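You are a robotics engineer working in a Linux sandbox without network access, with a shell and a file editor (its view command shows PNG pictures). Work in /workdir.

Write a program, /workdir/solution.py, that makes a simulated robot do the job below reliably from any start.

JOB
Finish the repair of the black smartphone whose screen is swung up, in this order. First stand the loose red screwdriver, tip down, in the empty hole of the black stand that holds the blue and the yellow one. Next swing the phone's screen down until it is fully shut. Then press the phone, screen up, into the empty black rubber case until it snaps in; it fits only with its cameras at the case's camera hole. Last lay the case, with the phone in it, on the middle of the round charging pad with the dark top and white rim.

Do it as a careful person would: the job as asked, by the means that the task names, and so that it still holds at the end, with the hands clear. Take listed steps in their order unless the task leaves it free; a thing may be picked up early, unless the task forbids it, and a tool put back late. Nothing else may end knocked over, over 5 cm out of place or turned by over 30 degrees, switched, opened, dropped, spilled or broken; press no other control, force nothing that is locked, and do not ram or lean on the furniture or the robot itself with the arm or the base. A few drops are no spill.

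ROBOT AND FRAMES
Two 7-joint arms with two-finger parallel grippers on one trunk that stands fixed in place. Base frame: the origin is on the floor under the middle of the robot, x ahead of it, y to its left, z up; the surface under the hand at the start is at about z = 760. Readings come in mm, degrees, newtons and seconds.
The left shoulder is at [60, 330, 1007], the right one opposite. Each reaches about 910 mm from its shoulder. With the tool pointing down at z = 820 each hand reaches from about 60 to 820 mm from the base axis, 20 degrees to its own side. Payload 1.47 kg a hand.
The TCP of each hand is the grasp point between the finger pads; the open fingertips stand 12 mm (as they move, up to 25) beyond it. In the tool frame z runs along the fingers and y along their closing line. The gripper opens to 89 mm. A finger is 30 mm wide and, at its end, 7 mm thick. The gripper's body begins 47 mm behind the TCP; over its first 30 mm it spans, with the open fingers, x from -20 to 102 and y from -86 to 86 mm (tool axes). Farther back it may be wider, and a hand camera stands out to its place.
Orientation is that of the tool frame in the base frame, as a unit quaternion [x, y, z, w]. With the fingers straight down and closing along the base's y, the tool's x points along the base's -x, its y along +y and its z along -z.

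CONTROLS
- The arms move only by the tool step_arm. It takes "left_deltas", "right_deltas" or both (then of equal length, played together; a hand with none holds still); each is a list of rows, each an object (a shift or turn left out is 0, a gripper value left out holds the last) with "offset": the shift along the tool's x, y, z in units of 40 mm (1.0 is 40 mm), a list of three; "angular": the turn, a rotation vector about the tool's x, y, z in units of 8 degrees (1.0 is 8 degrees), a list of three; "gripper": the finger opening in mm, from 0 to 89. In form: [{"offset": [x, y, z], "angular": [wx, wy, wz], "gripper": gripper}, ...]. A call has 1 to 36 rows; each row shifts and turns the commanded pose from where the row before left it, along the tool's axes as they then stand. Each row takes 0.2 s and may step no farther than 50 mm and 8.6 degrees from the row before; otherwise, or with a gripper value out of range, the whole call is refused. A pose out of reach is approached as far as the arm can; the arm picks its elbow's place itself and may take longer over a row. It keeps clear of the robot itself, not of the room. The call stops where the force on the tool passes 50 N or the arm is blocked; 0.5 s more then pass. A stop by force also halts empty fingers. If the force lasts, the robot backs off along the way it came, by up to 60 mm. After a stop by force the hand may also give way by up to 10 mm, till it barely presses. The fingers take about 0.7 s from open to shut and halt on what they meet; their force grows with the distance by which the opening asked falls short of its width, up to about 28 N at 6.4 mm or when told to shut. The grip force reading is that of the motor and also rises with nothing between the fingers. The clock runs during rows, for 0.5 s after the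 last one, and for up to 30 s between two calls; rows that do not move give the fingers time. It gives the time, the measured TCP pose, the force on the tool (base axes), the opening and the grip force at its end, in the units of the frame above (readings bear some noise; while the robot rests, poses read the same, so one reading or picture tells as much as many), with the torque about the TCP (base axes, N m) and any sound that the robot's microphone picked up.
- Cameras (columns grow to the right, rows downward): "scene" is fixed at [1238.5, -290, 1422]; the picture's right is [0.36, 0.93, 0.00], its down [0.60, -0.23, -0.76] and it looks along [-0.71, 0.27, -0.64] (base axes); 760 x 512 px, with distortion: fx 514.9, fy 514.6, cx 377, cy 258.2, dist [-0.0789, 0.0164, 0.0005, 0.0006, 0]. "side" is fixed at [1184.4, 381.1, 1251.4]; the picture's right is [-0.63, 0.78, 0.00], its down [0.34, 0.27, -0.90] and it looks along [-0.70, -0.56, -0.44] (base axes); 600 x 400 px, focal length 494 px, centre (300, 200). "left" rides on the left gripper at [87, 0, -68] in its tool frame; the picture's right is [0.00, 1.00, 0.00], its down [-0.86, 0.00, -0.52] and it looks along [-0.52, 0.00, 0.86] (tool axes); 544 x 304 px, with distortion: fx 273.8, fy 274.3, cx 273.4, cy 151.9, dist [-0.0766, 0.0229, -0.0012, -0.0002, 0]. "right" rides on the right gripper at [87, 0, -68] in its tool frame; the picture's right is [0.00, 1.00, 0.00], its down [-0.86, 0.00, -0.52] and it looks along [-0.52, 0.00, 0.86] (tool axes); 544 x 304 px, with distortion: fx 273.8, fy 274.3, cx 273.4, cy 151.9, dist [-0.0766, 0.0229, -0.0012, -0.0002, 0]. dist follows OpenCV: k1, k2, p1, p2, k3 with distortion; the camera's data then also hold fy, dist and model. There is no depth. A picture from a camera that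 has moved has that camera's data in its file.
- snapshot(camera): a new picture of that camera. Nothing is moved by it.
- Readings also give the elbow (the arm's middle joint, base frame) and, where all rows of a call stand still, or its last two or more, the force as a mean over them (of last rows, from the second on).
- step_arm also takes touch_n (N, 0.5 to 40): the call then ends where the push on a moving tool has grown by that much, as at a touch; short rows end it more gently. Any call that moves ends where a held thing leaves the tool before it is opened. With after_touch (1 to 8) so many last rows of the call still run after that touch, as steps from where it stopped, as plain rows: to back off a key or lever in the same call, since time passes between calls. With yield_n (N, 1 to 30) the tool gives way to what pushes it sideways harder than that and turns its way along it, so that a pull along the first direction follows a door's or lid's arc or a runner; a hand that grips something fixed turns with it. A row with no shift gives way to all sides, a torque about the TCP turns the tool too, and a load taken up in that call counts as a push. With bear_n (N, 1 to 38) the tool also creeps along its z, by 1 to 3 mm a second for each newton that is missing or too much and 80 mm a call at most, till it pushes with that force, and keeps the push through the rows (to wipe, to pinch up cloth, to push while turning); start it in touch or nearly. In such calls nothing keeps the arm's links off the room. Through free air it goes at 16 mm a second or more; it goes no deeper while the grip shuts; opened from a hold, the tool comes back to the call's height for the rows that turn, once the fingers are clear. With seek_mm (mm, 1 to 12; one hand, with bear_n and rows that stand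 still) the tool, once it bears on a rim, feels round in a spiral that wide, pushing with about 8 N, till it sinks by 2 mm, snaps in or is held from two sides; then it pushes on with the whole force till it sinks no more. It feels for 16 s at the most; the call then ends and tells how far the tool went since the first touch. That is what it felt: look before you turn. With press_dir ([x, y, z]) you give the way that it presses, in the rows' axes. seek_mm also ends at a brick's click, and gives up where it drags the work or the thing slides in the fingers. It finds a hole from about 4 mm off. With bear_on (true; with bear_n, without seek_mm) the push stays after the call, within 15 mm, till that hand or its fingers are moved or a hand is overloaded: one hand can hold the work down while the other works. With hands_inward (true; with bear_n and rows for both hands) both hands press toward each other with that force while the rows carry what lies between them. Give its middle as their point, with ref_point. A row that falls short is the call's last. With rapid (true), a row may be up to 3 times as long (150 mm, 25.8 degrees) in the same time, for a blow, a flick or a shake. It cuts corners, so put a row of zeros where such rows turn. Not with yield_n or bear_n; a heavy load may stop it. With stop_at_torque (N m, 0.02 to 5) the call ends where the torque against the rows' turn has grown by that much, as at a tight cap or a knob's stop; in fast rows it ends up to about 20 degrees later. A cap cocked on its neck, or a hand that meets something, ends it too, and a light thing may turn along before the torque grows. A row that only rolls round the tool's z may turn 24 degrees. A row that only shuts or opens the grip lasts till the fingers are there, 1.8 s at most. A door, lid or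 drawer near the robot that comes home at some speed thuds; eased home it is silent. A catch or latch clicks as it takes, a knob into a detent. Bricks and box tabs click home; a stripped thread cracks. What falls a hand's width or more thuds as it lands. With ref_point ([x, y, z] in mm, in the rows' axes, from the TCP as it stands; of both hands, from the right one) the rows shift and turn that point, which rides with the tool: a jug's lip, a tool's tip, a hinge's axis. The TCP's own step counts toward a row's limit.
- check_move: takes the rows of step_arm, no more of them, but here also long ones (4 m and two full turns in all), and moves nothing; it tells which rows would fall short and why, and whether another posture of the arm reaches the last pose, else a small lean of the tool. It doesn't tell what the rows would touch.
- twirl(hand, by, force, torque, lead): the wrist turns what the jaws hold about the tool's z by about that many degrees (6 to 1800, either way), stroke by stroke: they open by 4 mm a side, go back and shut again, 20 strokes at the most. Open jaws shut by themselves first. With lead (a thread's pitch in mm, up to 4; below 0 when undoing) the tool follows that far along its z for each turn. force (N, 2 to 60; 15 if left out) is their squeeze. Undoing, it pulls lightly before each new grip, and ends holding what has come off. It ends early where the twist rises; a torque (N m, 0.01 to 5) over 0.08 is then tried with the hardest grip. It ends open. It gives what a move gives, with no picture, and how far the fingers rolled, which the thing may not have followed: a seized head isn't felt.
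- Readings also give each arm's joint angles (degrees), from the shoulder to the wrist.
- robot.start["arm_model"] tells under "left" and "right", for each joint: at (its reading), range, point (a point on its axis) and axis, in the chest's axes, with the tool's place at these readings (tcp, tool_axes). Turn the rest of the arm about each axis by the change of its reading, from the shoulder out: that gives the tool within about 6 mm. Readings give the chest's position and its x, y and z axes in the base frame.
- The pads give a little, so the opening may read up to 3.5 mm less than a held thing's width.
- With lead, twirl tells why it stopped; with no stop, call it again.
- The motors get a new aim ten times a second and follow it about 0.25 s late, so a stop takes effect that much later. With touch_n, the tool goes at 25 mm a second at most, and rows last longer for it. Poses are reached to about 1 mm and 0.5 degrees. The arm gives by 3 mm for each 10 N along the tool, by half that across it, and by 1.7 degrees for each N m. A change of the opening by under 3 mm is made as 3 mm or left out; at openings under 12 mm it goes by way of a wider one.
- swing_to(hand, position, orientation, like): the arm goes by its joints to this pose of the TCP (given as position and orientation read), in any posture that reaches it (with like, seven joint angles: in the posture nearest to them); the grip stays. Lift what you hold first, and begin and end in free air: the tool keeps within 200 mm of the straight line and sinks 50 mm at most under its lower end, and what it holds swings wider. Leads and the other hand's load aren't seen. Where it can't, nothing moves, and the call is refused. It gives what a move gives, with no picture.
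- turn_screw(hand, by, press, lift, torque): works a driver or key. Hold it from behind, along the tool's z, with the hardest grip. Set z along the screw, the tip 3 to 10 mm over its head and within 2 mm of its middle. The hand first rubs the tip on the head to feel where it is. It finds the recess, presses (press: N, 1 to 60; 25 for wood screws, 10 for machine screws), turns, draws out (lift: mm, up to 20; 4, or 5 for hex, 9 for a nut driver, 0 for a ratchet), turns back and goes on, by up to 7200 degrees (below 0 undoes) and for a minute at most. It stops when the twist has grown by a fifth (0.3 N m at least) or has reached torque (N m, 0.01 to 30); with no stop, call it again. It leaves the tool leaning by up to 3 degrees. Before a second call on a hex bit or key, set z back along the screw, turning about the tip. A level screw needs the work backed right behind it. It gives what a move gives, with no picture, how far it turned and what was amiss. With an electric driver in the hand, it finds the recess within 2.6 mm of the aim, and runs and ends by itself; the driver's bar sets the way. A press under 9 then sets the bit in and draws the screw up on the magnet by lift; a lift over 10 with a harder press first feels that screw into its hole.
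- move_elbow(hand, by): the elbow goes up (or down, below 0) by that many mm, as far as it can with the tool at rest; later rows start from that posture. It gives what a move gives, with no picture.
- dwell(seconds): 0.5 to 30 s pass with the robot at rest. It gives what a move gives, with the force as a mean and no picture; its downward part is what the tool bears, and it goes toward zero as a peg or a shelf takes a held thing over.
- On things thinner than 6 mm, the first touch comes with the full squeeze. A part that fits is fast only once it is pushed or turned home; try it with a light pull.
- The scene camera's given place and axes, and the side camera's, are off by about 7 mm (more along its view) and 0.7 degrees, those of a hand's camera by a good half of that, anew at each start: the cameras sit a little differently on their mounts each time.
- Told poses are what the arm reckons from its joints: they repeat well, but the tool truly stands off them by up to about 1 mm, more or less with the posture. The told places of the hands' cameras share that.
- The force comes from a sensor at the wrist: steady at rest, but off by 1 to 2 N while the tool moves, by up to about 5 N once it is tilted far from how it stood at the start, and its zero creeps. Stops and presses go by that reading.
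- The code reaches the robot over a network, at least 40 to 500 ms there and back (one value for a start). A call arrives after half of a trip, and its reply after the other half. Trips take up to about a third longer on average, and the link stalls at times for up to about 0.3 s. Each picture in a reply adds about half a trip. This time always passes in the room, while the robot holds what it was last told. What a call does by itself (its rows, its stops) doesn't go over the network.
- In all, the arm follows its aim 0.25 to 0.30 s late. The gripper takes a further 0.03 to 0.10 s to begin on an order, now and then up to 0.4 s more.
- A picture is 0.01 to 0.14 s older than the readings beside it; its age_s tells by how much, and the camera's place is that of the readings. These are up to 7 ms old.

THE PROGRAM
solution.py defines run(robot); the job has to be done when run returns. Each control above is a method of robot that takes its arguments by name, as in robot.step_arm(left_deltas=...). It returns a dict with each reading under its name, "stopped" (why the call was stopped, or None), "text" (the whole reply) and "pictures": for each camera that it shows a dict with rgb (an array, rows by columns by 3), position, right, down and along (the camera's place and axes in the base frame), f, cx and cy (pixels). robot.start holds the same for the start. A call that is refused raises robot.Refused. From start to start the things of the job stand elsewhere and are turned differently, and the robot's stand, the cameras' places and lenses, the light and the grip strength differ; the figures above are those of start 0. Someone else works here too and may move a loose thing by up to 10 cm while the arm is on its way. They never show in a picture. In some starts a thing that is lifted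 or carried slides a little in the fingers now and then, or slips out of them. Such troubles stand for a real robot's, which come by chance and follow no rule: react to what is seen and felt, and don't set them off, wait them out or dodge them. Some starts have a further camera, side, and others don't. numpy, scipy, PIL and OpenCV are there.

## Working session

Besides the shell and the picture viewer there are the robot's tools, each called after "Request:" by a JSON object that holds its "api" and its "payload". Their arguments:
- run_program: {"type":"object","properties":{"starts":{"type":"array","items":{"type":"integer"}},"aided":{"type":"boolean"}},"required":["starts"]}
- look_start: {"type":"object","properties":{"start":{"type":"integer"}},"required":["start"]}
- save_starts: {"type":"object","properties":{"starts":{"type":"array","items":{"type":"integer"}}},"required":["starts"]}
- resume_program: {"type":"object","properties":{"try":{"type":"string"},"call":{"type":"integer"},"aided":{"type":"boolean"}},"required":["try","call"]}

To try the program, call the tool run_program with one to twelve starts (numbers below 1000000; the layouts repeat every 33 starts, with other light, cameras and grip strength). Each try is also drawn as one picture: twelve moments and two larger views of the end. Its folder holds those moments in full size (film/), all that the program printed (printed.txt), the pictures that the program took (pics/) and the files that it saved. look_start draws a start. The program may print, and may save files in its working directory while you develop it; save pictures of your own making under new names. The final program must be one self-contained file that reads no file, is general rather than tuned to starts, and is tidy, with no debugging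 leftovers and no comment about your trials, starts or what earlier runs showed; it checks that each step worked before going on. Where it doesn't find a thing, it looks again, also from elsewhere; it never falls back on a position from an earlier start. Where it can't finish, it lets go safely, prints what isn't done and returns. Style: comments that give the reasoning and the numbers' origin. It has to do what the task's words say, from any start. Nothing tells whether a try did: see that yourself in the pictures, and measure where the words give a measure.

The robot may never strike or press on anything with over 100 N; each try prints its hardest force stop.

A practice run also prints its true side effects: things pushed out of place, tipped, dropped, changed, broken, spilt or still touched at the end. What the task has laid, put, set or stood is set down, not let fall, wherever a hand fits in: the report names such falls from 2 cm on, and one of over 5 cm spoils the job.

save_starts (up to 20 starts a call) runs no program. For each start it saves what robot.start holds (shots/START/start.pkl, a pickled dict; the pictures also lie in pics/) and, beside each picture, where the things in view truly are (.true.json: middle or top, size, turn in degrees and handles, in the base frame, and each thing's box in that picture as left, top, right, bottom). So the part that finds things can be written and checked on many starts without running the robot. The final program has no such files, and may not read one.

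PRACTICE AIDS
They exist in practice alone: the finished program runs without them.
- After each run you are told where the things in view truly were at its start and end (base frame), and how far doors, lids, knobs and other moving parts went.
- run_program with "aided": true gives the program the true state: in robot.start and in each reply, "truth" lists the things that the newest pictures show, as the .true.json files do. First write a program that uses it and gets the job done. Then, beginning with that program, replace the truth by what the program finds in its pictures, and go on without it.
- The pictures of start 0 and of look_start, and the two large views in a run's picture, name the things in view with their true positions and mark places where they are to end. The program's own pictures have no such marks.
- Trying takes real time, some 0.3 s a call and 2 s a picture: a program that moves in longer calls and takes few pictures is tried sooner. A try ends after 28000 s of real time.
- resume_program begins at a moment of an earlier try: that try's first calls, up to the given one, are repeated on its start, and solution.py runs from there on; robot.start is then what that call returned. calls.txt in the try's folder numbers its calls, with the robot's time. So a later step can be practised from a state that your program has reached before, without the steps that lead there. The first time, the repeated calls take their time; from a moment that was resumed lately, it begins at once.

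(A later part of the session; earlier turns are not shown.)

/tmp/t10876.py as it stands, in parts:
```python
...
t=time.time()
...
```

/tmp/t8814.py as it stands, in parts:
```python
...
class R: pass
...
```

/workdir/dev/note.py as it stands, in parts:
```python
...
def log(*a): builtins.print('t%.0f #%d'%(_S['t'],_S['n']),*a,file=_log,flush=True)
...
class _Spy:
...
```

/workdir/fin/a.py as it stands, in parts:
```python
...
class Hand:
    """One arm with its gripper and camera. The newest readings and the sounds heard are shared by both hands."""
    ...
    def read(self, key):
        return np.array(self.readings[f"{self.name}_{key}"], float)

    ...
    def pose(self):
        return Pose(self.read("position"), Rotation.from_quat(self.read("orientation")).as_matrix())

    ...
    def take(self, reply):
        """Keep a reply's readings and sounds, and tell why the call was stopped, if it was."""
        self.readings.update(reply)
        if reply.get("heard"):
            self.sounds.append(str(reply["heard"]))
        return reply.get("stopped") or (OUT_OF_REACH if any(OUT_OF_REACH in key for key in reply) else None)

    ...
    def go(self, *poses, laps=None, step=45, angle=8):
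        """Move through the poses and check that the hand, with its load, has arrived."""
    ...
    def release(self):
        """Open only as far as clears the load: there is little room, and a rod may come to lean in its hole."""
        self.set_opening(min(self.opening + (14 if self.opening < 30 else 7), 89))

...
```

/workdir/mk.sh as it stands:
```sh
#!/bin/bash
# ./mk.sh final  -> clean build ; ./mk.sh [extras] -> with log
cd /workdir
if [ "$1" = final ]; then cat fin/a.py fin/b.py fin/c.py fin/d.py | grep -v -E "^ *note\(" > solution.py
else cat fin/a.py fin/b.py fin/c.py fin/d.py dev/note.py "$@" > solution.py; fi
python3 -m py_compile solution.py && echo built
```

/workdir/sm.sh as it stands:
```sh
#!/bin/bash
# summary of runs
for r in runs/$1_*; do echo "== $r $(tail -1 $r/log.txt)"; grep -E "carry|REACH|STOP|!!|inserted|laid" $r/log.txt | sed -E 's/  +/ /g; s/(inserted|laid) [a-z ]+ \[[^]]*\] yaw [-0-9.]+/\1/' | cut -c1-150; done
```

Request:
{"api": "run_program", "payload": {"starts": [84,94,102,83,99,100,8,4], "aided": true}}

```text
start 84: the program ran to its end; ended at 215 s after 90 calls; force stops 0; side effects: none; picture: runs/055_start84/film.png
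truly, at the start (base frame, mm): red precision screwdriver middle [260.0, 600.0, 766.0], turned -90.0 degrees; front driver stand hole top [412.0, 210.0, 764.0], turned -90.0 degrees; phone screen middle [338.0, 461.0, 804.0], turned to 95.0 degrees (shut 0.0, open 115.0); black phone case middle [237.0, 288.0, 765.0], turned -86.0 degrees; charging pad top [577.0, 273.0, 770.0], turned 169.0 degrees; yellow precision screwdriver middle [470.0, 212.0, 819.0], turned -90.0 degrees; blue precision screwdriver middle [442.0, 212.0, 819.0], turned -90.0 degrees; black driver stand middle [440.0, 210.0, 781.0], turned -90.0 degrees; wireless charging pad cord middle [571.0, 266.0, 791.0]; grey loudspeaker middle [469.0, 300.0, 763.0], turned -90.0 degrees; clear zip bag middle [488.0, 301.0, 765.0], its own corners [[417.0, 303.0, 775.0], [452.0, 239.0, 763.0], [560.0, 299.0, 761.0], [524.0, 363.0, 762.0]], 100% lying open; wireless charging pad middle [577.0, 273.0, 765.0], turned 169.0 degrees; square processor chip middle [25.0, 830.0, 763.0], turned -82.0 degrees; wireless charging pad plug middle [670.0, 230.0, 772.0], turned -90.0 degrees; tiny power chip middle [0.0, 818.0, 763.0], turned -36.0 degrees; yellow oil bottle cap middle [168.0, 935.0, 828.0], turned -90.0 degrees
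truly, at the end (base frame, mm): red precision screwdriver middle [410.0, 209.0, 819.0], turned -94.0 degrees; front driver stand hole top [412.0, 210.0, 764.0], turned -90.0 degrees; phone screen middle [338.0, 461.0, 804.0], turned to 95.0 degrees (shut 0.0, open 115.0); black phone case middle [237.0, 288.0, 765.0], turned -86.0 degrees; charging pad top [577.0, 273.0, 770.0], turned 169.0 degrees; phone power key middle [339.0, 489.0, 763.0], slid to -0.0 (shut 0.0, open 1.0); masking tape piece middle [438.0, 502.0, 777.0], turned -90.0 degrees; black smartphone middle [300.0, 467.0, 763.0], turned -98.0 degrees; masking tape piece middle [451.0, 498.0, 777.0], turned -90.0 degrees; black phone battery middle [292.0, 465.0, 763.0], turned -98.0 degrees; masking tape piece middle [438.0, 524.0, 777.0], turned -90.0 degrees; taped screen pouch middle [439.0, 510.0, 773.0], turned -89.0 degrees; navy screen pouch middle [430.0, 515.0, 766.0], turned -88.0 degrees; silver bubble pouch middle [414.0, 514.0, 761.0], turned -88.0 degrees; black speaker module middle [408.0, 335.0, 772.0], turned -152.0 degrees; red phone battery middle [403.0, 334.0, 768.0], turned -94.0 degrees
truly, parts that move: phone screen turns from 0 (shut) to 115 (open) degrees: 95 at the start, 95 to 95 on the way, 95 at the end; battery connector turns from 0 (shut) to 45 (open) degrees: 0 at the start, 0 to 0 on the way, 0 at the end; screen connector turns from 0 (shut) to 45 (open) degrees: 0 at the start, 0 to 0 on the way, 0 at the end; case side button slides from 0 (shut) to 1 (open) mm: -0 at the start, -0 to -0 on the way, -0 at the end; right mouse button slides from 0 (shut) to 1 (open) mm: -0 at the start, -0 to -0 on the way, -0 at the end; left mouse button slides from 0 (shut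) to 1 (open) mm: -0 at the start, -0 to -0 on the way, -0 at the end; mouse wheel turns from 0 (shut) to 360 (open) degrees: -0 at the start, -0 to -0 on the way, -0 at the end; phone power key slides from 0 (shut) to 1 (open) mm: -0 at the start, -0 to -0 on the way, -0 at the end
Trying to stand the red screwdriver in its hole: the red screwdriver is not where it was.

start 94: the program ran to its end; ended at 167 s after 68 calls; force stops 0; side effects: none; picture: runs/055_start94/film.png
truly, at the start (base frame, mm): red precision screwdriver middle [260.0, 550.0, 766.0], turned -90.0 degrees; front driver stand hole top [412.0, 160.0, 764.0], turned -90.0 degrees; phone screen middle [338.0, 411.0, 804.0], turned to 95.0 degrees (shut 0.0, open 115.0); black phone case middle [300.0, 205.0, 765.0], turned -83.0 degrees; charging pad top [581.0, 274.0, 770.0], turned 38.0 degrees; masking tape piece middle [438.0, 452.0, 777.0], turned -90.0 degrees; masking tape piece middle [438.0, 474.0, 777.0], turned -90.0 degrees; masking tape piece middle [451.0, 448.0, 777.0], turned -90.0 degrees; taped screen pouch middle [439.0, 460.0, 773.0], turned -89.0 degrees; navy screen pouch middle [430.0, 464.0, 766.0], turned -88.0 degrees; silver bubble pouch middle [414.0, 463.0, 761.0], turned -88.0 degrees; screen connector middle [320.0, 422.0, 764.0], turned to 0.0 degrees (shut 0.0, open 45.0); battery connector middle [317.0, 400.0, 764.0], turned to 0.0 degrees (shut 0.0, open 45.0); black smartphone middle [300.0, 416.0, 763.0], turned -98.0 degrees; black phone battery middle [292.0, 415.0, 763.0], turned -98.0 degrees; yellow precision screwdriver middle [470.0, 162.0, 819.0], turned -90.0 degrees
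truly, at the end (base frame, mm): red precision screwdriver middle [415.0, 161.0, 819.0], turned 115.0 degrees; front driver stand hole top [412.0, 160.0, 764.0], turned -90.0 degrees; phone screen middle [338.0, 411.0, 804.0], turned to 95.0 degrees (shut 0.0, open 115.0); black phone case middle [300.0, 205.0, 765.0], turned -83.0 degrees; charging pad top [581.0, 274.0, 770.0], turned 38.0 degrees; masking tape piece middle [438.0, 452.0, 777.0], turned -90.0 degrees; masking tape piece middle [438.0, 474.0, 777.0], turned -90.0 degrees; phone power key middle [339.0, 439.0, 763.0], slid to -0.0 (shut 0.0, open 1.0); masking tape piece middle [451.0, 448.0, 777.0], turned -90.0 degrees; taped screen pouch middle [439.0, 460.0, 773.0], turned -89.0 degrees; black smartphone middle [300.0, 416.0, 763.0], turned -98.0 degrees; navy screen pouch middle [430.0, 464.0, 766.0], turned -88.0 degrees; black phone battery middle [292.0, 415.0, 763.0], turned -98.0 degrees; silver bubble pouch middle [414.0, 463.0, 761.0], turned -88.0 degrees; brown flex cable middle [470.0, 357.0, 762.0], turned -90.0 degrees; silver cable clip middle [481.0, 362.0, 762.0], turned -90.0 degrees
truly, parts that move: phone screen turns from 0 (shut) to 115 (open) degrees: 95 at the start, 95 to 95 on the way, 95 at the end; screen connector turns from 0 (shut) to 45 (open) degrees: 0 at the start, 0 to 0 on the way, 0 at the end; battery connector turns from 0 (shut) to 45 (open) degrees: 0 at the start, 0 to 0 on the way, 0 at the end; case side button slides from 0 (shut) to 1 (open) mm: -0 at the start, -0 to -0 on the way, -0 at the end; right mouse button slides from 0 (shut) to 1 (open) mm: -0 at the start, -0 to -0 on the way, -0 at the end; left mouse button slides from 0 (shut) to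 1 (open) mm: -0 at the start, -0 to -0 on the way, -0 at the end; mouse wheel turns from 0 (shut) to 360 (open) degrees: -0 at the start, -0 to -0 on the way, -0 at the end; phone power key slides from 0 (shut) to 1 (open) mm: -0 at the start, -0 to -0 on the way, -0 at the end

start 102: the program ran to its end; ended at 164 s after 69 calls; force stops 0; side effects: none; picture: runs/055_start102/film.png
truly, at the start (base frame, mm): red precision screwdriver middle [310.0, 550.0, 766.0], turned -90.0 degrees; front driver stand hole top [462.0, 160.0, 764.0], turned -90.0 degrees; phone screen middle [388.0, 411.0, 804.0], turned to 95.0 degrees (shut 0.0, open 115.0); black phone case middle [350.0, 205.0, 765.0], turned -83.0 degrees; charging pad top [627.0, 225.0, 770.0], turned 177.0 degrees; blue precision screwdriver middle [492.0, 162.0, 819.0], turned -90.0 degrees; yellow precision screwdriver middle [520.0, 162.0, 819.0], turned -90.0 degrees; black driver stand middle [490.0, 160.0, 781.0], turned -90.0 degrees; case side button middle [385.0, 237.0, 765.0], slid to -0.0 (shut 0.0, open 1.0); wireless charging pad cord middle [619.0, 211.0, 791.0]; grey loudspeaker middle [520.0, 250.0, 763.0], turned -90.0 degrees; clear zip bag middle [538.0, 252.0, 765.0], its own corners [[466.0, 247.0, 773.0], [507.0, 188.0, 760.0], [609.0, 257.0, 760.0], [567.0, 318.0, 762.0]], 100% lying open; black speaker module middle [458.0, 285.0, 772.0], turned -152.0 degrees; red phone battery middle [453.0, 284.0, 768.0], turned -94.0 degrees; opened phone middle [464.0, 283.0, 767.0], turned -94.0 degrees; flat screen pouch middle [464.0, 284.0, 762.0], turned -89.0 degrees
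truly, at the end (base frame, mm): red precision screwdriver middle [459.0, 163.0, 819.0], turned 117.0 degrees; front driver stand hole top [462.0, 160.0, 764.0], turned -90.0 degrees; phone screen middle [388.0, 411.0, 804.0], turned to 95.0 degrees (shut 0.0, open 115.0); black phone case middle [350.0, 205.0, 765.0], turned -83.0 degrees; charging pad top [627.0, 225.0, 770.0], turned 177.0 degrees; black phone battery middle [342.0, 415.0, 763.0], turned -98.0 degrees; phone power key middle [389.0, 439.0, 763.0], slid to -0.0 (shut 0.0, open 1.0); black smartphone middle [350.0, 416.0, 763.0], turned -98.0 degrees; masking tape piece middle [488.0, 452.0, 777.0], turned -90.0 degrees; masking tape piece middle [488.0, 474.0, 777.0], turned -90.0 degrees; taped screen pouch middle [489.0, 460.0, 773.0], turned -89.0 degrees; masking tape piece middle [501.0, 448.0, 777.0], turned -90.0 degrees; silver bubble pouch middle [464.0, 463.0, 761.0], turned -88.0 degrees; navy screen pouch middle [480.0, 464.0, 766.0], turned -88.0 degrees; black speaker module middle [458.0, 285.0, 772.0], turned -152.0 degrees; red phone battery middle [453.0, 284.0, 768.0], turned -94.0 degrees
truly, parts that move: phone screen turns from 0 (shut) to 115 (open) degrees: 95 at the start, 95 to 95 on the way, 95 at the end; case side button slides from 0 (shut) to 1 (open) mm: -0 at the start, -0 to -0 on the way, -0 at the end; screen connector turns from 0 (shut) to 45 (open) degrees: 0 at the start, 0 to 0 on the way, 0 at the end; battery connector turns from 0 (shut) to 45 (open) degrees: 0 at the start, 0 to 0 on the way, 0 at the end; right mouse button slides from 0 (shut) to 1 (open) mm: -0 at the start, -0 to -0 on the way, -0 at the end; left mouse button slides from 0 (shut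) to 1 (open) mm: -0 at the start, -0 to -0 on the way, -0 at the end; mouse wheel turns from 0 (shut) to 360 (open) degrees: -0 at the start, -0 to -0 on the way, -0 at the end; phone power key slides from 0 (shut) to 1 (open) mm: -0 at the start, -0 to -0 on the way, -0 at the end

start 83: the program ran to its end; ended at 240 s after 102 calls; force stops 0; side effects: none; picture: runs/055_start83/film.png
truly, at the start (base frame, mm): red precision screwdriver middle [260.0, 600.0, 766.0], turned -90.0 degrees; front driver stand hole top [412.0, 210.0, 764.0], turned -90.0 degrees; phone screen middle [338.0, 461.0, 804.0], turned to 95.0 degrees (shut 0.0, open 115.0); black phone case middle [274.0, 241.0, 765.0], turned -109.0 degrees; charging pad top [582.0, 321.0, 770.0], turned 177.0 degrees; blue precision screwdriver middle [442.0, 212.0, 819.0], turned -90.0 degrees; yellow precision screwdriver middle [470.0, 212.0, 819.0], turned -90.0 degrees; square processor chip middle [25.0, 830.0, 763.0], turned -82.0 degrees; tiny power chip middle [0.0, 818.0, 763.0], turned -36.0 degrees; black memory chip middle [4.0, 852.0, 763.0], turned -59.0 degrees; yellow oil bottle cap middle [168.0, 935.0, 828.0], turned -90.0 degrees; blue repaired board middle [10.0, 900.0, 764.0], turned -78.0 degrees; black driver stand middle [440.0, 210.0, 781.0], turned -90.0 degrees; salmon soldering mat middle [-52.0, 875.0, 761.0], turned -90.0 degrees; left mouse button middle [271.0, 801.0, 781.0], slid to -0.0 (shut 0.0, open 1.0); black computer mouse middle [274.0, 773.0, 777.0], turned -112.0 degrees
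truly, at the end (base frame, mm): red precision screwdriver middle [410.0, 208.0, 819.0], turned 141.0 degrees; front driver stand hole top [412.0, 210.0, 764.0], turned -90.0 degrees; phone screen middle [338.0, 461.0, 804.0], turned to 95.0 degrees (shut 0.0, open 115.0); black phone case middle [274.0, 241.0, 765.0], turned -109.0 degrees; charging pad top [582.0, 321.0, 770.0], turned 177.0 degrees; masking tape piece middle [438.0, 502.0, 777.0], turned -90.0 degrees; phone power key middle [340.0, 489.0, 763.0], slid to -0.0 (shut 0.0, open 1.0); black smartphone middle [300.0, 466.0, 763.0], turned -98.0 degrees; masking tape piece middle [451.0, 498.0, 777.0], turned -90.0 degrees; black phone battery middle [292.0, 465.0, 763.0], turned -98.0 degrees; masking tape piece middle [438.0, 524.0, 777.0], turned -90.0 degrees; taped screen pouch middle [439.0, 510.0, 773.0], turned -89.0 degrees; navy screen pouch middle [430.0, 514.0, 766.0], turned -88.0 degrees; silver bubble pouch middle [414.0, 513.0, 761.0], turned -88.0 degrees; black speaker module middle [408.0, 335.0, 772.0], turned -152.0 degrees; red phone battery middle [403.0, 334.0, 768.0], turned -94.0 degrees
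truly, parts that move: phone screen turns from 0 (shut) to 115 (open) degrees: 95 at the start, 95 to 95 on the way, 95 at the end; left mouse button slides from 0 (shut) to 1 (open) mm: -0 at the start, -0 to -0 on the way, -0 at the end; battery connector turns from 0 (shut) to 45 (open) degrees: 0 at the start, 0 to 0 on the way, 0 at the end; screen connector turns from 0 (shut) to 45 (open) degrees: 0 at the start, 0 to 0 on the way, 0 at the end; case side button slides from 0 (shut) to 1 (open) mm: -0 at the start, -0 to -0 on the way, -0 at the end; right mouse button slides from 0 (shut) to 1 (open) mm: -0 at the start, -0 to -0 on the way, -0 at the end; mouse wheel turns from 0 (shut) to 360 (open) degrees: -0 at the start, -0 to -0 on the way, -0 at the end; phone power key slides from 0 (shut) to 1 (open) mm: -0 at the start, -0 to -0 on the way, -0 at the end
Trying to stand the red screwdriver in its hole: the red screwdriver is not where it was.
Trying to stand the red screwdriver in its hole: the red screwdriver slipped out of the fingers.

start 99: the program ran to its end; ended at 173 s after 66 calls; force stops 0; side effects: none; picture: runs/055_start99/film.png
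truly, at the start (base frame, mm): red precision screwdriver middle [643.0, 205.0, 766.0], turned -135.0 degrees; front driver stand hole top [475.0, -178.0, 764.0], turned -135.0 degrees; phone screen middle [600.0, 52.0, 804.0], turned to 95.0 degrees (shut 0.0, open 115.0); black phone case middle [418.0, -40.0, 765.0], turned -94.0 degrees; charging pad top [676.0, -218.0, 770.0], turned 144.0 degrees; blue precision screwdriver middle [498.0, -198.0, 819.0], turned -135.0 degrees; yellow precision screwdriver middle [518.0, -218.0, 819.0], turned -135.0 degrees; black driver stand middle [495.0, -198.0, 781.0], turned -135.0 degrees; black phone battery middle [570.0, 87.0, 763.0], turned -143.0 degrees; black smartphone middle [577.0, 82.0, 763.0], turned -143.0 degrees; black speaker module middle [560.0, -87.0, 772.0], turned 163.0 degrees; battery connector middle [578.0, 59.0, 764.0], turned to 0.0 degrees (shut 0.0, open 45.0); red phone battery middle [557.0, -84.0, 768.0], turned -139.0 degrees; screen connector middle [595.0, 72.0, 764.0], turned to 0.0 degrees (shut 0.0, open 45.0); opened phone middle [564.0, -92.0, 767.0], turned -139.0 degrees; flat screen pouch middle [564.0, -91.0, 762.0], turned -134.0 degrees
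truly, at the end (base frame, mm): red precision screwdriver middle [475.0, -182.0, 819.0], turned 0.0 degrees; front driver stand hole top [475.0, -178.0, 764.0], turned -135.0 degrees; phone screen middle [600.0, 52.0, 804.0], turned to 95.0 degrees (shut 0.0, open 115.0); black phone case middle [418.0, -40.0, 765.0], turned -94.0 degrees; charging pad top [676.0, -218.0, 770.0], turned 144.0 degrees; yellow precision screwdriver middle [518.0, -218.0, 819.0], turned -135.0 degrees; blue precision screwdriver middle [498.0, -198.0, 819.0], turned -135.0 degrees; black driver stand middle [495.0, -198.0, 781.0], turned -135.0 degrees; square processor chip middle [640.0, 534.0, 763.0], turned -127.0 degrees
truly, parts that move: phone screen turns from 0 (shut) to 115 (open) degrees: 95 at the start, 95 to 95 on the way, 95 at the end; battery connector turns from 0 (shut) to 45 (open) degrees: 0 at the start, 0 to 0 on the way, 0 at the end; screen connector turns from 0 (shut) to 45 (open) degrees: 0 at the start, 0 to 0 on the way, 0 at the end; case side button slides from 0 (shut) to 1 (open) mm: -0 at the start, -0 to -0 on the way, -0 at the end; right mouse button slides from 0 (shut) to 1 (open) mm: -0 at the start, -0 to -0 on the way, -0 at the end; left mouse button slides from 0 (shut) to 1 (open) mm: -0 at the start, -0 to -0 on the way, -0 at the end; mouse wheel turns from 0 (shut) to 360 (open) degrees: -0 at the start, -0 to -0 on the way, -0 at the end

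start 100: the program ran to its end; ended at 180 s after 68 calls; force stops 0; side effects: none; picture: runs/055_start100/film.png
truly, at the start (base frame, mm): red precision screwdriver middle [537.0, 170.0, 766.0], turned -135.0 degrees; front driver stand hole top [369.0, -213.0, 764.0], turned -135.0 degrees; phone screen middle [494.0, 17.0, 804.0], turned to 95.0 degrees (shut 0.0, open 115.0); black phone case middle [288.0, -91.0, 765.0], turned 164.0 degrees; charging pad top [571.0, -250.0, 770.0], turned -116.0 degrees; blue precision screwdriver middle [392.0, -233.0, 819.0], turned -135.0 degrees; yellow precision screwdriver middle [412.0, -253.0, 819.0], turned -135.0 degrees; black phone battery middle [464.0, 52.0, 763.0], turned -143.0 degrees; black smartphone middle [471.0, 47.0, 763.0], turned -143.0 degrees; screen connector middle [489.0, 37.0, 764.0], turned to 0.0 degrees (shut 0.0, open 45.0); battery connector middle [472.0, 23.0, 764.0], turned to 0.0 degrees (shut 0.0, open 45.0); black speaker module middle [454.0, -122.0, 772.0], turned 163.0 degrees; red phone battery middle [451.0, -119.0, 768.0], turned -139.0 degrees; opened phone middle [458.0, -127.0, 767.0], turned -139.0 degrees; black driver stand middle [389.0, -233.0, 781.0], turned -135.0 degrees; flat screen pouch middle [458.0, -126.0, 762.0], turned -134.0 degrees
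truly, at the end (base frame, mm): red precision screwdriver middle [372.0, -214.0, 819.0], turned 70.0 degrees; front driver stand hole top [369.0, -213.0, 764.0], turned -135.0 degrees; phone screen middle [494.0, 17.0, 804.0], turned to 95.0 degrees (shut 0.0, open 115.0); black phone case middle [288.0, -91.0, 765.0], turned 164.0 degrees; charging pad top [571.0, -250.0, 770.0], turned -116.0 degrees; yellow precision screwdriver middle [412.0, -253.0, 819.0], turned -135.0 degrees; blue precision screwdriver middle [392.0, -233.0, 819.0], turned -135.0 degrees; wireless charging pad plug middle [566.0, -382.0, 772.0], turned -135.0 degrees; black driver stand middle [389.0, -233.0, 781.0], turned -135.0 degrees; salmon soldering mat middle [511.0, 585.0, 761.0], turned -135.0 degrees; wireless charging pad cord middle [548.0, -329.0, 770.0]; blue repaired board middle [573.0, 559.0, 764.0], turned -123.0 degrees; grey loudspeaker middle [473.0, -191.0, 763.0], turned -135.0 degrees; clear zip bag middle [493.0, -198.0, 765.0], its own corners [[445.0, -146.0, 774.0], [423.0, -216.0, 767.0], [542.0, -251.0, 761.0], [563.0, -180.0, 763.0]], 100% lying open; wireless charging pad middle [571.0, -250.0, 765.0], turned -116.0 degrees; yellow oil bottle cap middle [709.0, 471.0, 828.0], turned -135.0 degrees
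truly, parts that move: phone screen turns from 0 (shut) to 115 (open) degrees: 95 at the start, 95 to 95 on the way, 95 at the end; screen connector turns from 0 (shut) to 45 (open) degrees: 0 at the start, 0 to 0 on the way, 0 at the end; battery connector turns from 0 (shut) to 45 (open) degrees: 0 at the start, 0 to 0 on the way, 0 at the end; case side button slides from 0 (shut) to 1 (open) mm: -0 at the start, -0 to -0 on the way, -0 at the end; right mouse button slides from 0 (shut) to 1 (open) mm: -0 at the start, -0 to -0 on the way, -0 at the end; left mouse button slides from 0 (shut) to 1 (open) mm: -0 at the start, -0 to -0 on the way, -0 at the end

start 8: the program ran to its end; ended at 223 s after 89 calls; force stops 0; side effects: none; picture: runs/055_start8/film.png
truly, at the start (base frame, mm): red precision screwdriver middle [608.0, 240.0, 766.0], turned -135.0 degrees; front driver stand hole top [440.0, -143.0, 764.0], turned -135.0 degrees; phone screen middle [565.0, 87.0, 804.0], turned to 95.0 degrees (shut 0.0, open 115.0); black phone case middle [357.0, -28.0, 765.0], turned 175.0 degrees; charging pad top [643.0, -176.0, 770.0], turned -121.0 degrees; blue precision screwdriver middle [463.0, -163.0, 819.0], turned -135.0 degrees; yellow precision screwdriver middle [483.0, -182.0, 819.0], turned -135.0 degrees; black driver stand middle [460.0, -163.0, 781.0], turned -135.0 degrees; case side button middle [381.0, -69.0, 765.0], slid to -0.0 (shut 0.0, open 1.0); black phone battery middle [535.0, 122.0, 763.0], turned -143.0 degrees; black smartphone middle [542.0, 118.0, 763.0], turned -143.0 degrees; black speaker module middle [525.0, -51.0, 772.0], turned 163.0 degrees; battery connector middle [543.0, 94.0, 764.0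], turned to 0.0 degrees (shut 0.0, open 45.0); red phone battery middle [521.0, -49.0, 768.0], turned -139.0 degrees; screen connector middle [560.0, 108.0, 764.0], turned to 0.0 degrees (shut 0.0, open 45.0); opened phone middle [528.0, -57.0, 767.0], turned -139.0 degrees
truly, at the end (base frame, mm): red precision screwdriver middle [441.0, -140.0, 819.0], turned -64.0 degrees; front driver stand hole top [440.0, -143.0, 764.0], turned -135.0 degrees; phone screen middle [565.0, 87.0, 804.0], turned to 95.0 degrees (shut 0.0, open 115.0); black phone case middle [357.0, -28.0, 765.0], turned 175.0 degrees; charging pad top [643.0, -176.0, 770.0], turned -121.0 degrees; yellow precision screwdriver middle [483.0, -182.0, 819.0], turned -135.0 degrees; blue precision screwdriver middle [463.0, -163.0, 819.0], turned -135.0 degrees; black driver stand middle [460.0, -163.0, 781.0], turned -135.0 degrees; wireless charging pad plug middle [636.0, -311.0, 772.0], turned -135.0 degrees
truly, parts that move: phone screen turns from 0 (shut) to 115 (open) degrees: 95 at the start, 95 to 95 on the way, 95 at the end; case side button slides from 0 (shut) to 1 (open) mm: -0 at the start, -0 to -0 on the way, -0 at the end; battery connector turns from 0 (shut) to 45 (open) degrees: 0 at the start, 0 to 0 on the way, 0 at the end; screen connector turns from 0 (shut) to 45 (open) degrees: 0 at the start, 0 to 0 on the way, 0 at the end; right mouse button slides from 0 (shut) to 1 (open) mm: -0 at the start, -0 to -0 on the way, -0 at the end; left mouse button slides from 0 (shut) to 1 (open) mm: -0 at the start, -0 to -0 on the way, -0 at the end; mouse wheel turns from 0 (shut) to 360 (open) degrees: -0 at the start, -0 to -0 on the way, -0 at the end
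Trying to stand the red screwdriver in its hole: the red screwdriver is not where it was.

start 4: the program ran to its end; ended at 222 s after 88 calls; force stops 0; side effects: none; picture: runs/055_start4/film.png
truly, at the start (base frame, mm): red precision screwdriver middle [573.0, 205.0, 766.0], turned -135.0 degrees; front driver stand hole top [404.0, -178.0, 764.0], turned -135.0 degrees; phone screen middle [530.0, 52.0, 804.0], turned to 95.0 degrees (shut 0.0, open 115.0); black phone case middle [320.0, -49.0, 765.0], turned -43.0 degrees; charging pad top [605.0, -217.0, 770.0], turned 164.0 degrees; wireless charging pad cord middle [552.0, -253.0, 783.0]; wireless charging pad plug middle [601.0, -346.0, 772.0], turned -135.0 degrees; yellow precision screwdriver middle [447.0, -218.0, 819.0], turned -135.0 degrees; wireless charging pad middle [605.0, -217.0, 765.0], turned 164.0 degrees; blue precision screwdriver middle [428.0, -198.0, 819.0], turned -135.0 degrees; clear zip bag middle [529.0, -163.0, 765.0], its own corners [[481.0, -110.0, 775.0], [458.0, -180.0, 767.0], [576.0, -217.0, 761.0], [599.0, -147.0, 762.0]], 100% lying open; grey earpiece flex middle [561.0, -150.0, 762.0], turned -135.0 degrees; grey loudspeaker middle [509.0, -155.0, 763.0], turned -135.0 degrees; small chip card middle [581.0, -137.0, 762.0], turned -135.0 degrees; black sub board middle [544.0, -133.0, 762.0], turned -135.0 degrees; black driver stand middle [424.0, -198.0, 781.0], turned -135.0 degrees
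truly, at the end (base frame, mm): red precision screwdriver middle [398.0, -178.0, 817.0], turned 90.0 degrees; front driver stand hole top [405.0, -178.0, 764.0], turned -135.0 degrees; phone screen middle [530.0, 52.0, 804.0], turned to 95.0 degrees (shut 0.0, open 115.0); black phone case middle [320.0, -49.0, 765.0], turned -43.0 degrees; charging pad top [605.0, -217.0, 770.0], turned 164.0 degrees; yellow precision screwdriver middle [447.0, -218.0, 819.0], turned -135.0 degrees; blue precision screwdriver middle [428.0, -198.0, 819.0], turned -135.0 degrees; black driver stand middle [424.0, -198.0, 781.0], turned -135.0 degrees; wireless charging pad plug middle [601.0, -346.0, 772.0], turned -135.0 degrees; wireless charging pad cord middle [552.0, -253.0, 783.0]
truly, parts that move: phone screen turns from 0 (shut) to 115 (open) degrees: 95 at the start, 95 to 95 on the way, 95 at the end; screen connector turns from 0 (shut) to 45 (open) degrees: 0 at the start, 0 to 0 on the way, 0 at the end; battery connector turns from 0 (shut) to 45 (open) degrees: 0 at the start, 0 to 0 on the way, 0 at the end; right mouse button slides from 0 (shut) to 1 (open) mm: -0 at the start, -0 to -0 on the way, -0 at the end; left mouse button slides from 0 (shut) to 1 (open) mm: -0 at the start, -0 to -0 on the way, -0 at the end; mouse wheel turns from 0 (shut) to 360 (open) degrees: -0 at the start, -0 to -0 on the way, -0 at the end
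Trying to stand the red screwdriver in its hole: the red screwdriver is not where it was.
```

```bash
cd /workdir && ./sm.sh 055
```

```text
== runs/055_start100 t180 #68 end, real 329 s
t133 #48 carry 6 -45 159.91 False [0, 0, 0, 0, 0, 0, 0, 0, 0, 0]
t139 #51 carry 1 0 159.91 False [0, 0, 0, 0, 0]
t157 #58 inserted ERR [-0.7 0.5 0.4] 149.1 tilt 1/90 [ 0.6 -0.9 4.4] [100. 30. -31. 117. -93. 33. -40.]
== runs/055_start102 t164 #69 end, real 298 s
t120 #47 carry 6 -45 204.82 False [0, 0, 0, 0, 0, 0, 0, 0, 0, 0]
t125 #50 carry 1 0 204.82 False [0, 0, 0, 0, 0]
t142 #57 inserted ERR [ 0. -1.1 -2.6] 166.9 tilt 1/90 [ 0.5 -1. 1.4] [-44. -64. 104. 157. 14. 6. -98.]
== runs/055_start4 t222 #88 end, real 394 s
t123 #42 !! Trying to stand the red screwdriver in its hole: the red screwdriver is not where it was.
t176 #68 carry 6 -45 159.9 True [0, 0, 0, 0, 0, 0, 0, 0, 0, 0, 0]
t182 #71 carry 1 0 159.9 False [0, 0, 0, 0, 0]
t199 #78 inserted ERR [ 0.1 0. -2.1] -117.3 tilt 1/90 [ 0.6 -0. 1.9] [ 101. 29. -38. 120. -101. 28. -35.]
== runs/055_start8 t223 #89 end, real 410 s
t111 #42 !! Trying to stand the red screwdriver in its hole: the red screwdriver is not where it was.
t181 #70 carry 5 -45 89.93 False [0, 0, 0, 0, 0, -1, 0, 0, 0]
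t186 #72 carry 1 0 89.93 False [0, -1, 0, 0, 0]
t204 #79 inserted ERR [-0.1 -0.1 -1.9] -150.6 tilt 0/90 [ 0.4 -1. 2.1] [ 11. 26. 30. 121. 97. 34. 39.]
== runs/055_start83 t240 #102 end, real 406 s
t100 #37 !! Trying to stand the red screwdriver in its hole: the red screwdriver is not where it was.
t148 #57 STOP stopped in row 4 (left hand): the held thing left the tool; the commanded pose is now the measured o
t148 #57 !! Trying to stand the red screwdriver in its hole: the red screwdriver slipped out of the fingers.
t199 #80 carry 6 -45 224.82 False [0, 0, 0, 0, 0, 0, 0, 0, 0, 0]
t204 #83 carry 1 0 224.82 False [0, 0, 0, 0, 0]
t220 #90 inserted ERR [-0.1 0.8 -2.2] 74.2 tilt 0/90 [ 0.4 -0.5 1.8] [-37. -64. 99. 155. 10. 32. -86.]
== runs/055_start84 t215 #90 end, real 386 s
t109 #41 !! Trying to stand the red screwdriver in its hole: the red screwdriver is not where it was.
t172 #68 carry 6 -45 205.04 False [0, 0, 0, 0, 0, 0, 0, 0, 0, 0]
t178 #71 carry 1 0 205.04 False [0, 0, 0, 0, 0]
t196 #78 inserted ERR [-0.4 0.1 -2.5] 137.2 tilt 0/90 [-0.2 -0.7 1.5] [ 15. -10. 34. 162. -88. 51. -30.]
== runs/055_start94 t167 #68 end, real 297 s
t123 #46 carry 6 -45 204.91 False [0, 0, 0, 0, 0, 0, 0, 0, 0, 0]
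t128 #49 carry 1 0 204.91 False [0, 0, 0, 0, 0]
t146 #56 inserted ERR [-3. -1.9 -3.2] -70.4 tilt 3/90 [-0.7 0. 0.8] [-30. -62. 100. 162. 6. 13. -89.]
== runs/055_start99 t173 #66 end, real 324 s
t127 #47 carry 6 -45 89.74 False [0, 0, 0, 0, 0, 0, 0, 0, 0, 0]
t132 #49 carry 1 0 89.74 False [0, 0, 0, 0, 0]
t151 #56 inserted ERR [ 1. 2.4 -1.7] -41.5 tilt 3/90 [ 0.3 -0.4 2.3] [ 13. 34. 32. 110. 90. 29. 44.]
```

```bash
cd /workdir && sed -n 74,84p runs/055_start4/calls.txt; cat > dev/x_rel.py <<'EOF'
def run(robot):
    robot=_Spy(robot)
    h=Hand.__new__(Hand); h.robot=robot; h.name='left'; h.readings=dict(robot.start); h.sounds=[]; h.shoulder=np.array([60,330,1007.]); h.load=None; h.trail=[]
    def show(tag):
        h.take(robot.snapshot(camera='left')); t=_T['red precision screwdriver']; log(tag,t['centre'],t.get('tilt'),h.pose.p,h.opening,h.read('force'))
    show('start')
    h.release(); show('released')
    h.take(robot.dwell(seconds=1)); show('waited')
    p=h.pose
    for d in (8,16,24,40,70):
        h.go(p+-d*p.R[:,2],step=20); show(d)
EOF
./mk.sh dev/x_rel.py
```

```text
74 189.9 s step_arm
75 192.3 s step_arm
76 193.4 s step_arm
77 196.2 s step_arm
78 199.3 s step_arm
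79 199.6 s snapshot
80 200.9 s step_arm
81 202.5 s step_arm
82 204.2 s step_arm
83 207.8 s swing_to
84 210.9 s swing_to
built
```

Request:
{"api": "resume_program", "payload": {"try": "055_start4", "call": 78, "aided": true}}

```text
start 4: the program ran to its end; ended at 211 s after 15 calls; force stops 0; side effects: none; picture: runs/056_start4/film.png
truly, at the start (base frame, mm): red precision screwdriver middle [573.0, 205.0, 766.0], turned -135.0 degrees; front driver stand hole top [404.0, -178.0, 764.0], turned -135.0 degrees; phone screen middle [530.0, 52.0, 804.0], turned to 95.0 degrees (shut 0.0, open 115.0); black phone case middle [320.0, -49.0, 765.0], turned -43.0 degrees; charging pad top [605.0, -217.0, 770.0], turned 164.0 degrees; wireless charging pad cord middle [552.0, -253.0, 783.0]; wireless charging pad plug middle [601.0, -346.0, 772.0], turned -135.0 degrees; yellow precision screwdriver middle [447.0, -218.0, 819.0], turned -135.0 degrees; wireless charging pad middle [605.0, -217.0, 765.0], turned 164.0 degrees; blue precision screwdriver middle [428.0, -198.0, 819.0], turned -135.0 degrees; clear zip bag middle [529.0, -163.0, 765.0], its own corners [[481.0, -110.0, 775.0], [458.0, -180.0, 767.0], [576.0, -217.0, 761.0], [599.0, -147.0, 762.0]], 100% lying open; grey earpiece flex middle [561.0, -150.0, 762.0], turned -135.0 degrees; grey loudspeaker middle [509.0, -155.0, 763.0], turned -135.0 degrees; small chip card middle [581.0, -137.0, 762.0], turned -135.0 degrees; black sub board middle [544.0, -133.0, 762.0], turned -135.0 degrees; black driver stand middle [424.0, -198.0, 781.0], turned -135.0 degrees
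truly, at the end (base frame, mm): red precision screwdriver middle [398.0, -178.0, 817.0], turned 90.0 degrees; front driver stand hole top [405.0, -178.0, 764.0], turned -135.0 degrees; phone screen middle [530.0, 52.0, 804.0], turned to 95.0 degrees (shut 0.0, open 115.0); black phone case middle [320.0, -49.0, 765.0], turned -43.0 degrees; charging pad top [605.0, -217.0, 770.0], turned 164.0 degrees; blue precision screwdriver middle [428.0, -198.0, 819.0], turned -135.0 degrees; yellow precision screwdriver middle [447.0, -218.0, 819.0], turned -135.0 degrees; black driver stand middle [424.0, -198.0, 781.0], turned -135.0 degrees; black speaker module middle [490.0, -87.0, 772.0], turned 163.0 degrees; red phone battery middle [486.0, -84.0, 768.0], turned -139.0 degrees; opened phone middle [493.0, -92.0, 767.0], turned -139.0 degrees; flat screen pouch middle [494.0, -91.0, 762.0], turned -134.0 degrees; grey loudspeaker middle [509.0, -155.0, 763.0], turned -135.0 degrees; clear zip bag middle [529.0, -163.0, 765.0], its own corners [[481.0, -110.0, 775.0], [458.0, -180.0, 767.0], [576.0, -217.0, 761.0], [599.0, -147.0, 762.0]], 100% lying open; black sub board middle [544.0, -133.0, 762.0], turned -135.0 degrees; grey earpiece flex middle [561.0, -150.0, 762.0], turned -135.0 degrees
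truly, parts that move: phone screen turns from 0 (shut) to 115 (open) degrees: 95 at the start, 95 to 95 on the way, 95 at the end; screen connector turns from 0 (shut) to 45 (open) degrees: 0 at the start, 0 to 0 on the way, 0 at the end; battery connector turns from 0 (shut) to 45 (open) degrees: 0 at the start, 0 to 0 on the way, 0 at the end; right mouse button slides from 0 (shut) to 1 (open) mm: -0 at the start, -0 to -0 on the way, -0 at the end; left mouse button slides from 0 (shut) to 1 (open) mm: -0 at the start, -0 to -0 on the way, -0 at the end; mouse wheel turns from 0 (shut) to 360 (open) degrees: -0 at the start, -0 to -0 on the way, -0 at the end
```

```bash
cd /workdir && grep -v posture runs/056_start4/log.txt | cut -c1-160
```

```text
t199 #1 start [405.0, -177.0, 819.0] 1 [ 382.8 -169.2  846.1] 9.8 [-0.8  0.7  0.5]
t201 #3 released [399.0, -179.0, 818.0] 11 [ 382.8 -169.1  846. ] 23.8 [-0.6  0.9  0.2]
t203 #5 waited [399.0, -179.0, 818.0] 11 [ 382.8 -169.1  846. ] 23.8 [-0.8  1.   0.4]
t204 #7 8 [398.0, -178.0, 817.0] 15 [ 376.3 -166.1  849.2] 23.8 [-0.4  0.4  0.3]
t206 #9 16 [398.0, -178.0, 817.0] 15 [ 369.1 -164.8  854.4] 23.8 [-0.2  0.7  0.3]
t208 #11 24 [398.0, -178.0, 817.0] 15 [ 363.5 -162.1  858. ] 23.8 [-0.9  0.8  0.6]
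t209 #13 40 [398.0, -178.0, 817.0] 15 [ 350.4 -156.1  866.7] 23.8 [-0.8  0.6  0.4]
t211 #15 70 [398.0, -178.0, 817.0] 15 [ 325.9 -148.3  881. ] 23.8 [-0.4  1.   0. ]
```

```bash
cd /workdir && ls && cat mk.sh && wc -l fin/*.py
```

```text
__pycache__
dev
fin
lg.sh
lg2.sh
mk.sh
old
pics
runs
sheet.py
shots
sm.sh
solution.py
src
start0
t.sh
up.py
v
#!/bin/bash
# ./mk.sh final  -> clean build ; ./mk.sh [extras] -> with log
cd /workdir
if [ "$1" = final ]; then cat fin/a.py fin/b.py fin/c.py fin/d.py | grep -v -E "^ *note\(" > solution.py
else cat fin/a.py fin/b.py fin/c.py fin/d.py dev/note.py "$@" > solution.py; fi
python3 -m py_compile solution.py && echo built
  655 fin/a.py
  362 fin/b.py
  506 fin/c.py
  269 fin/d.py
 1792 total
```

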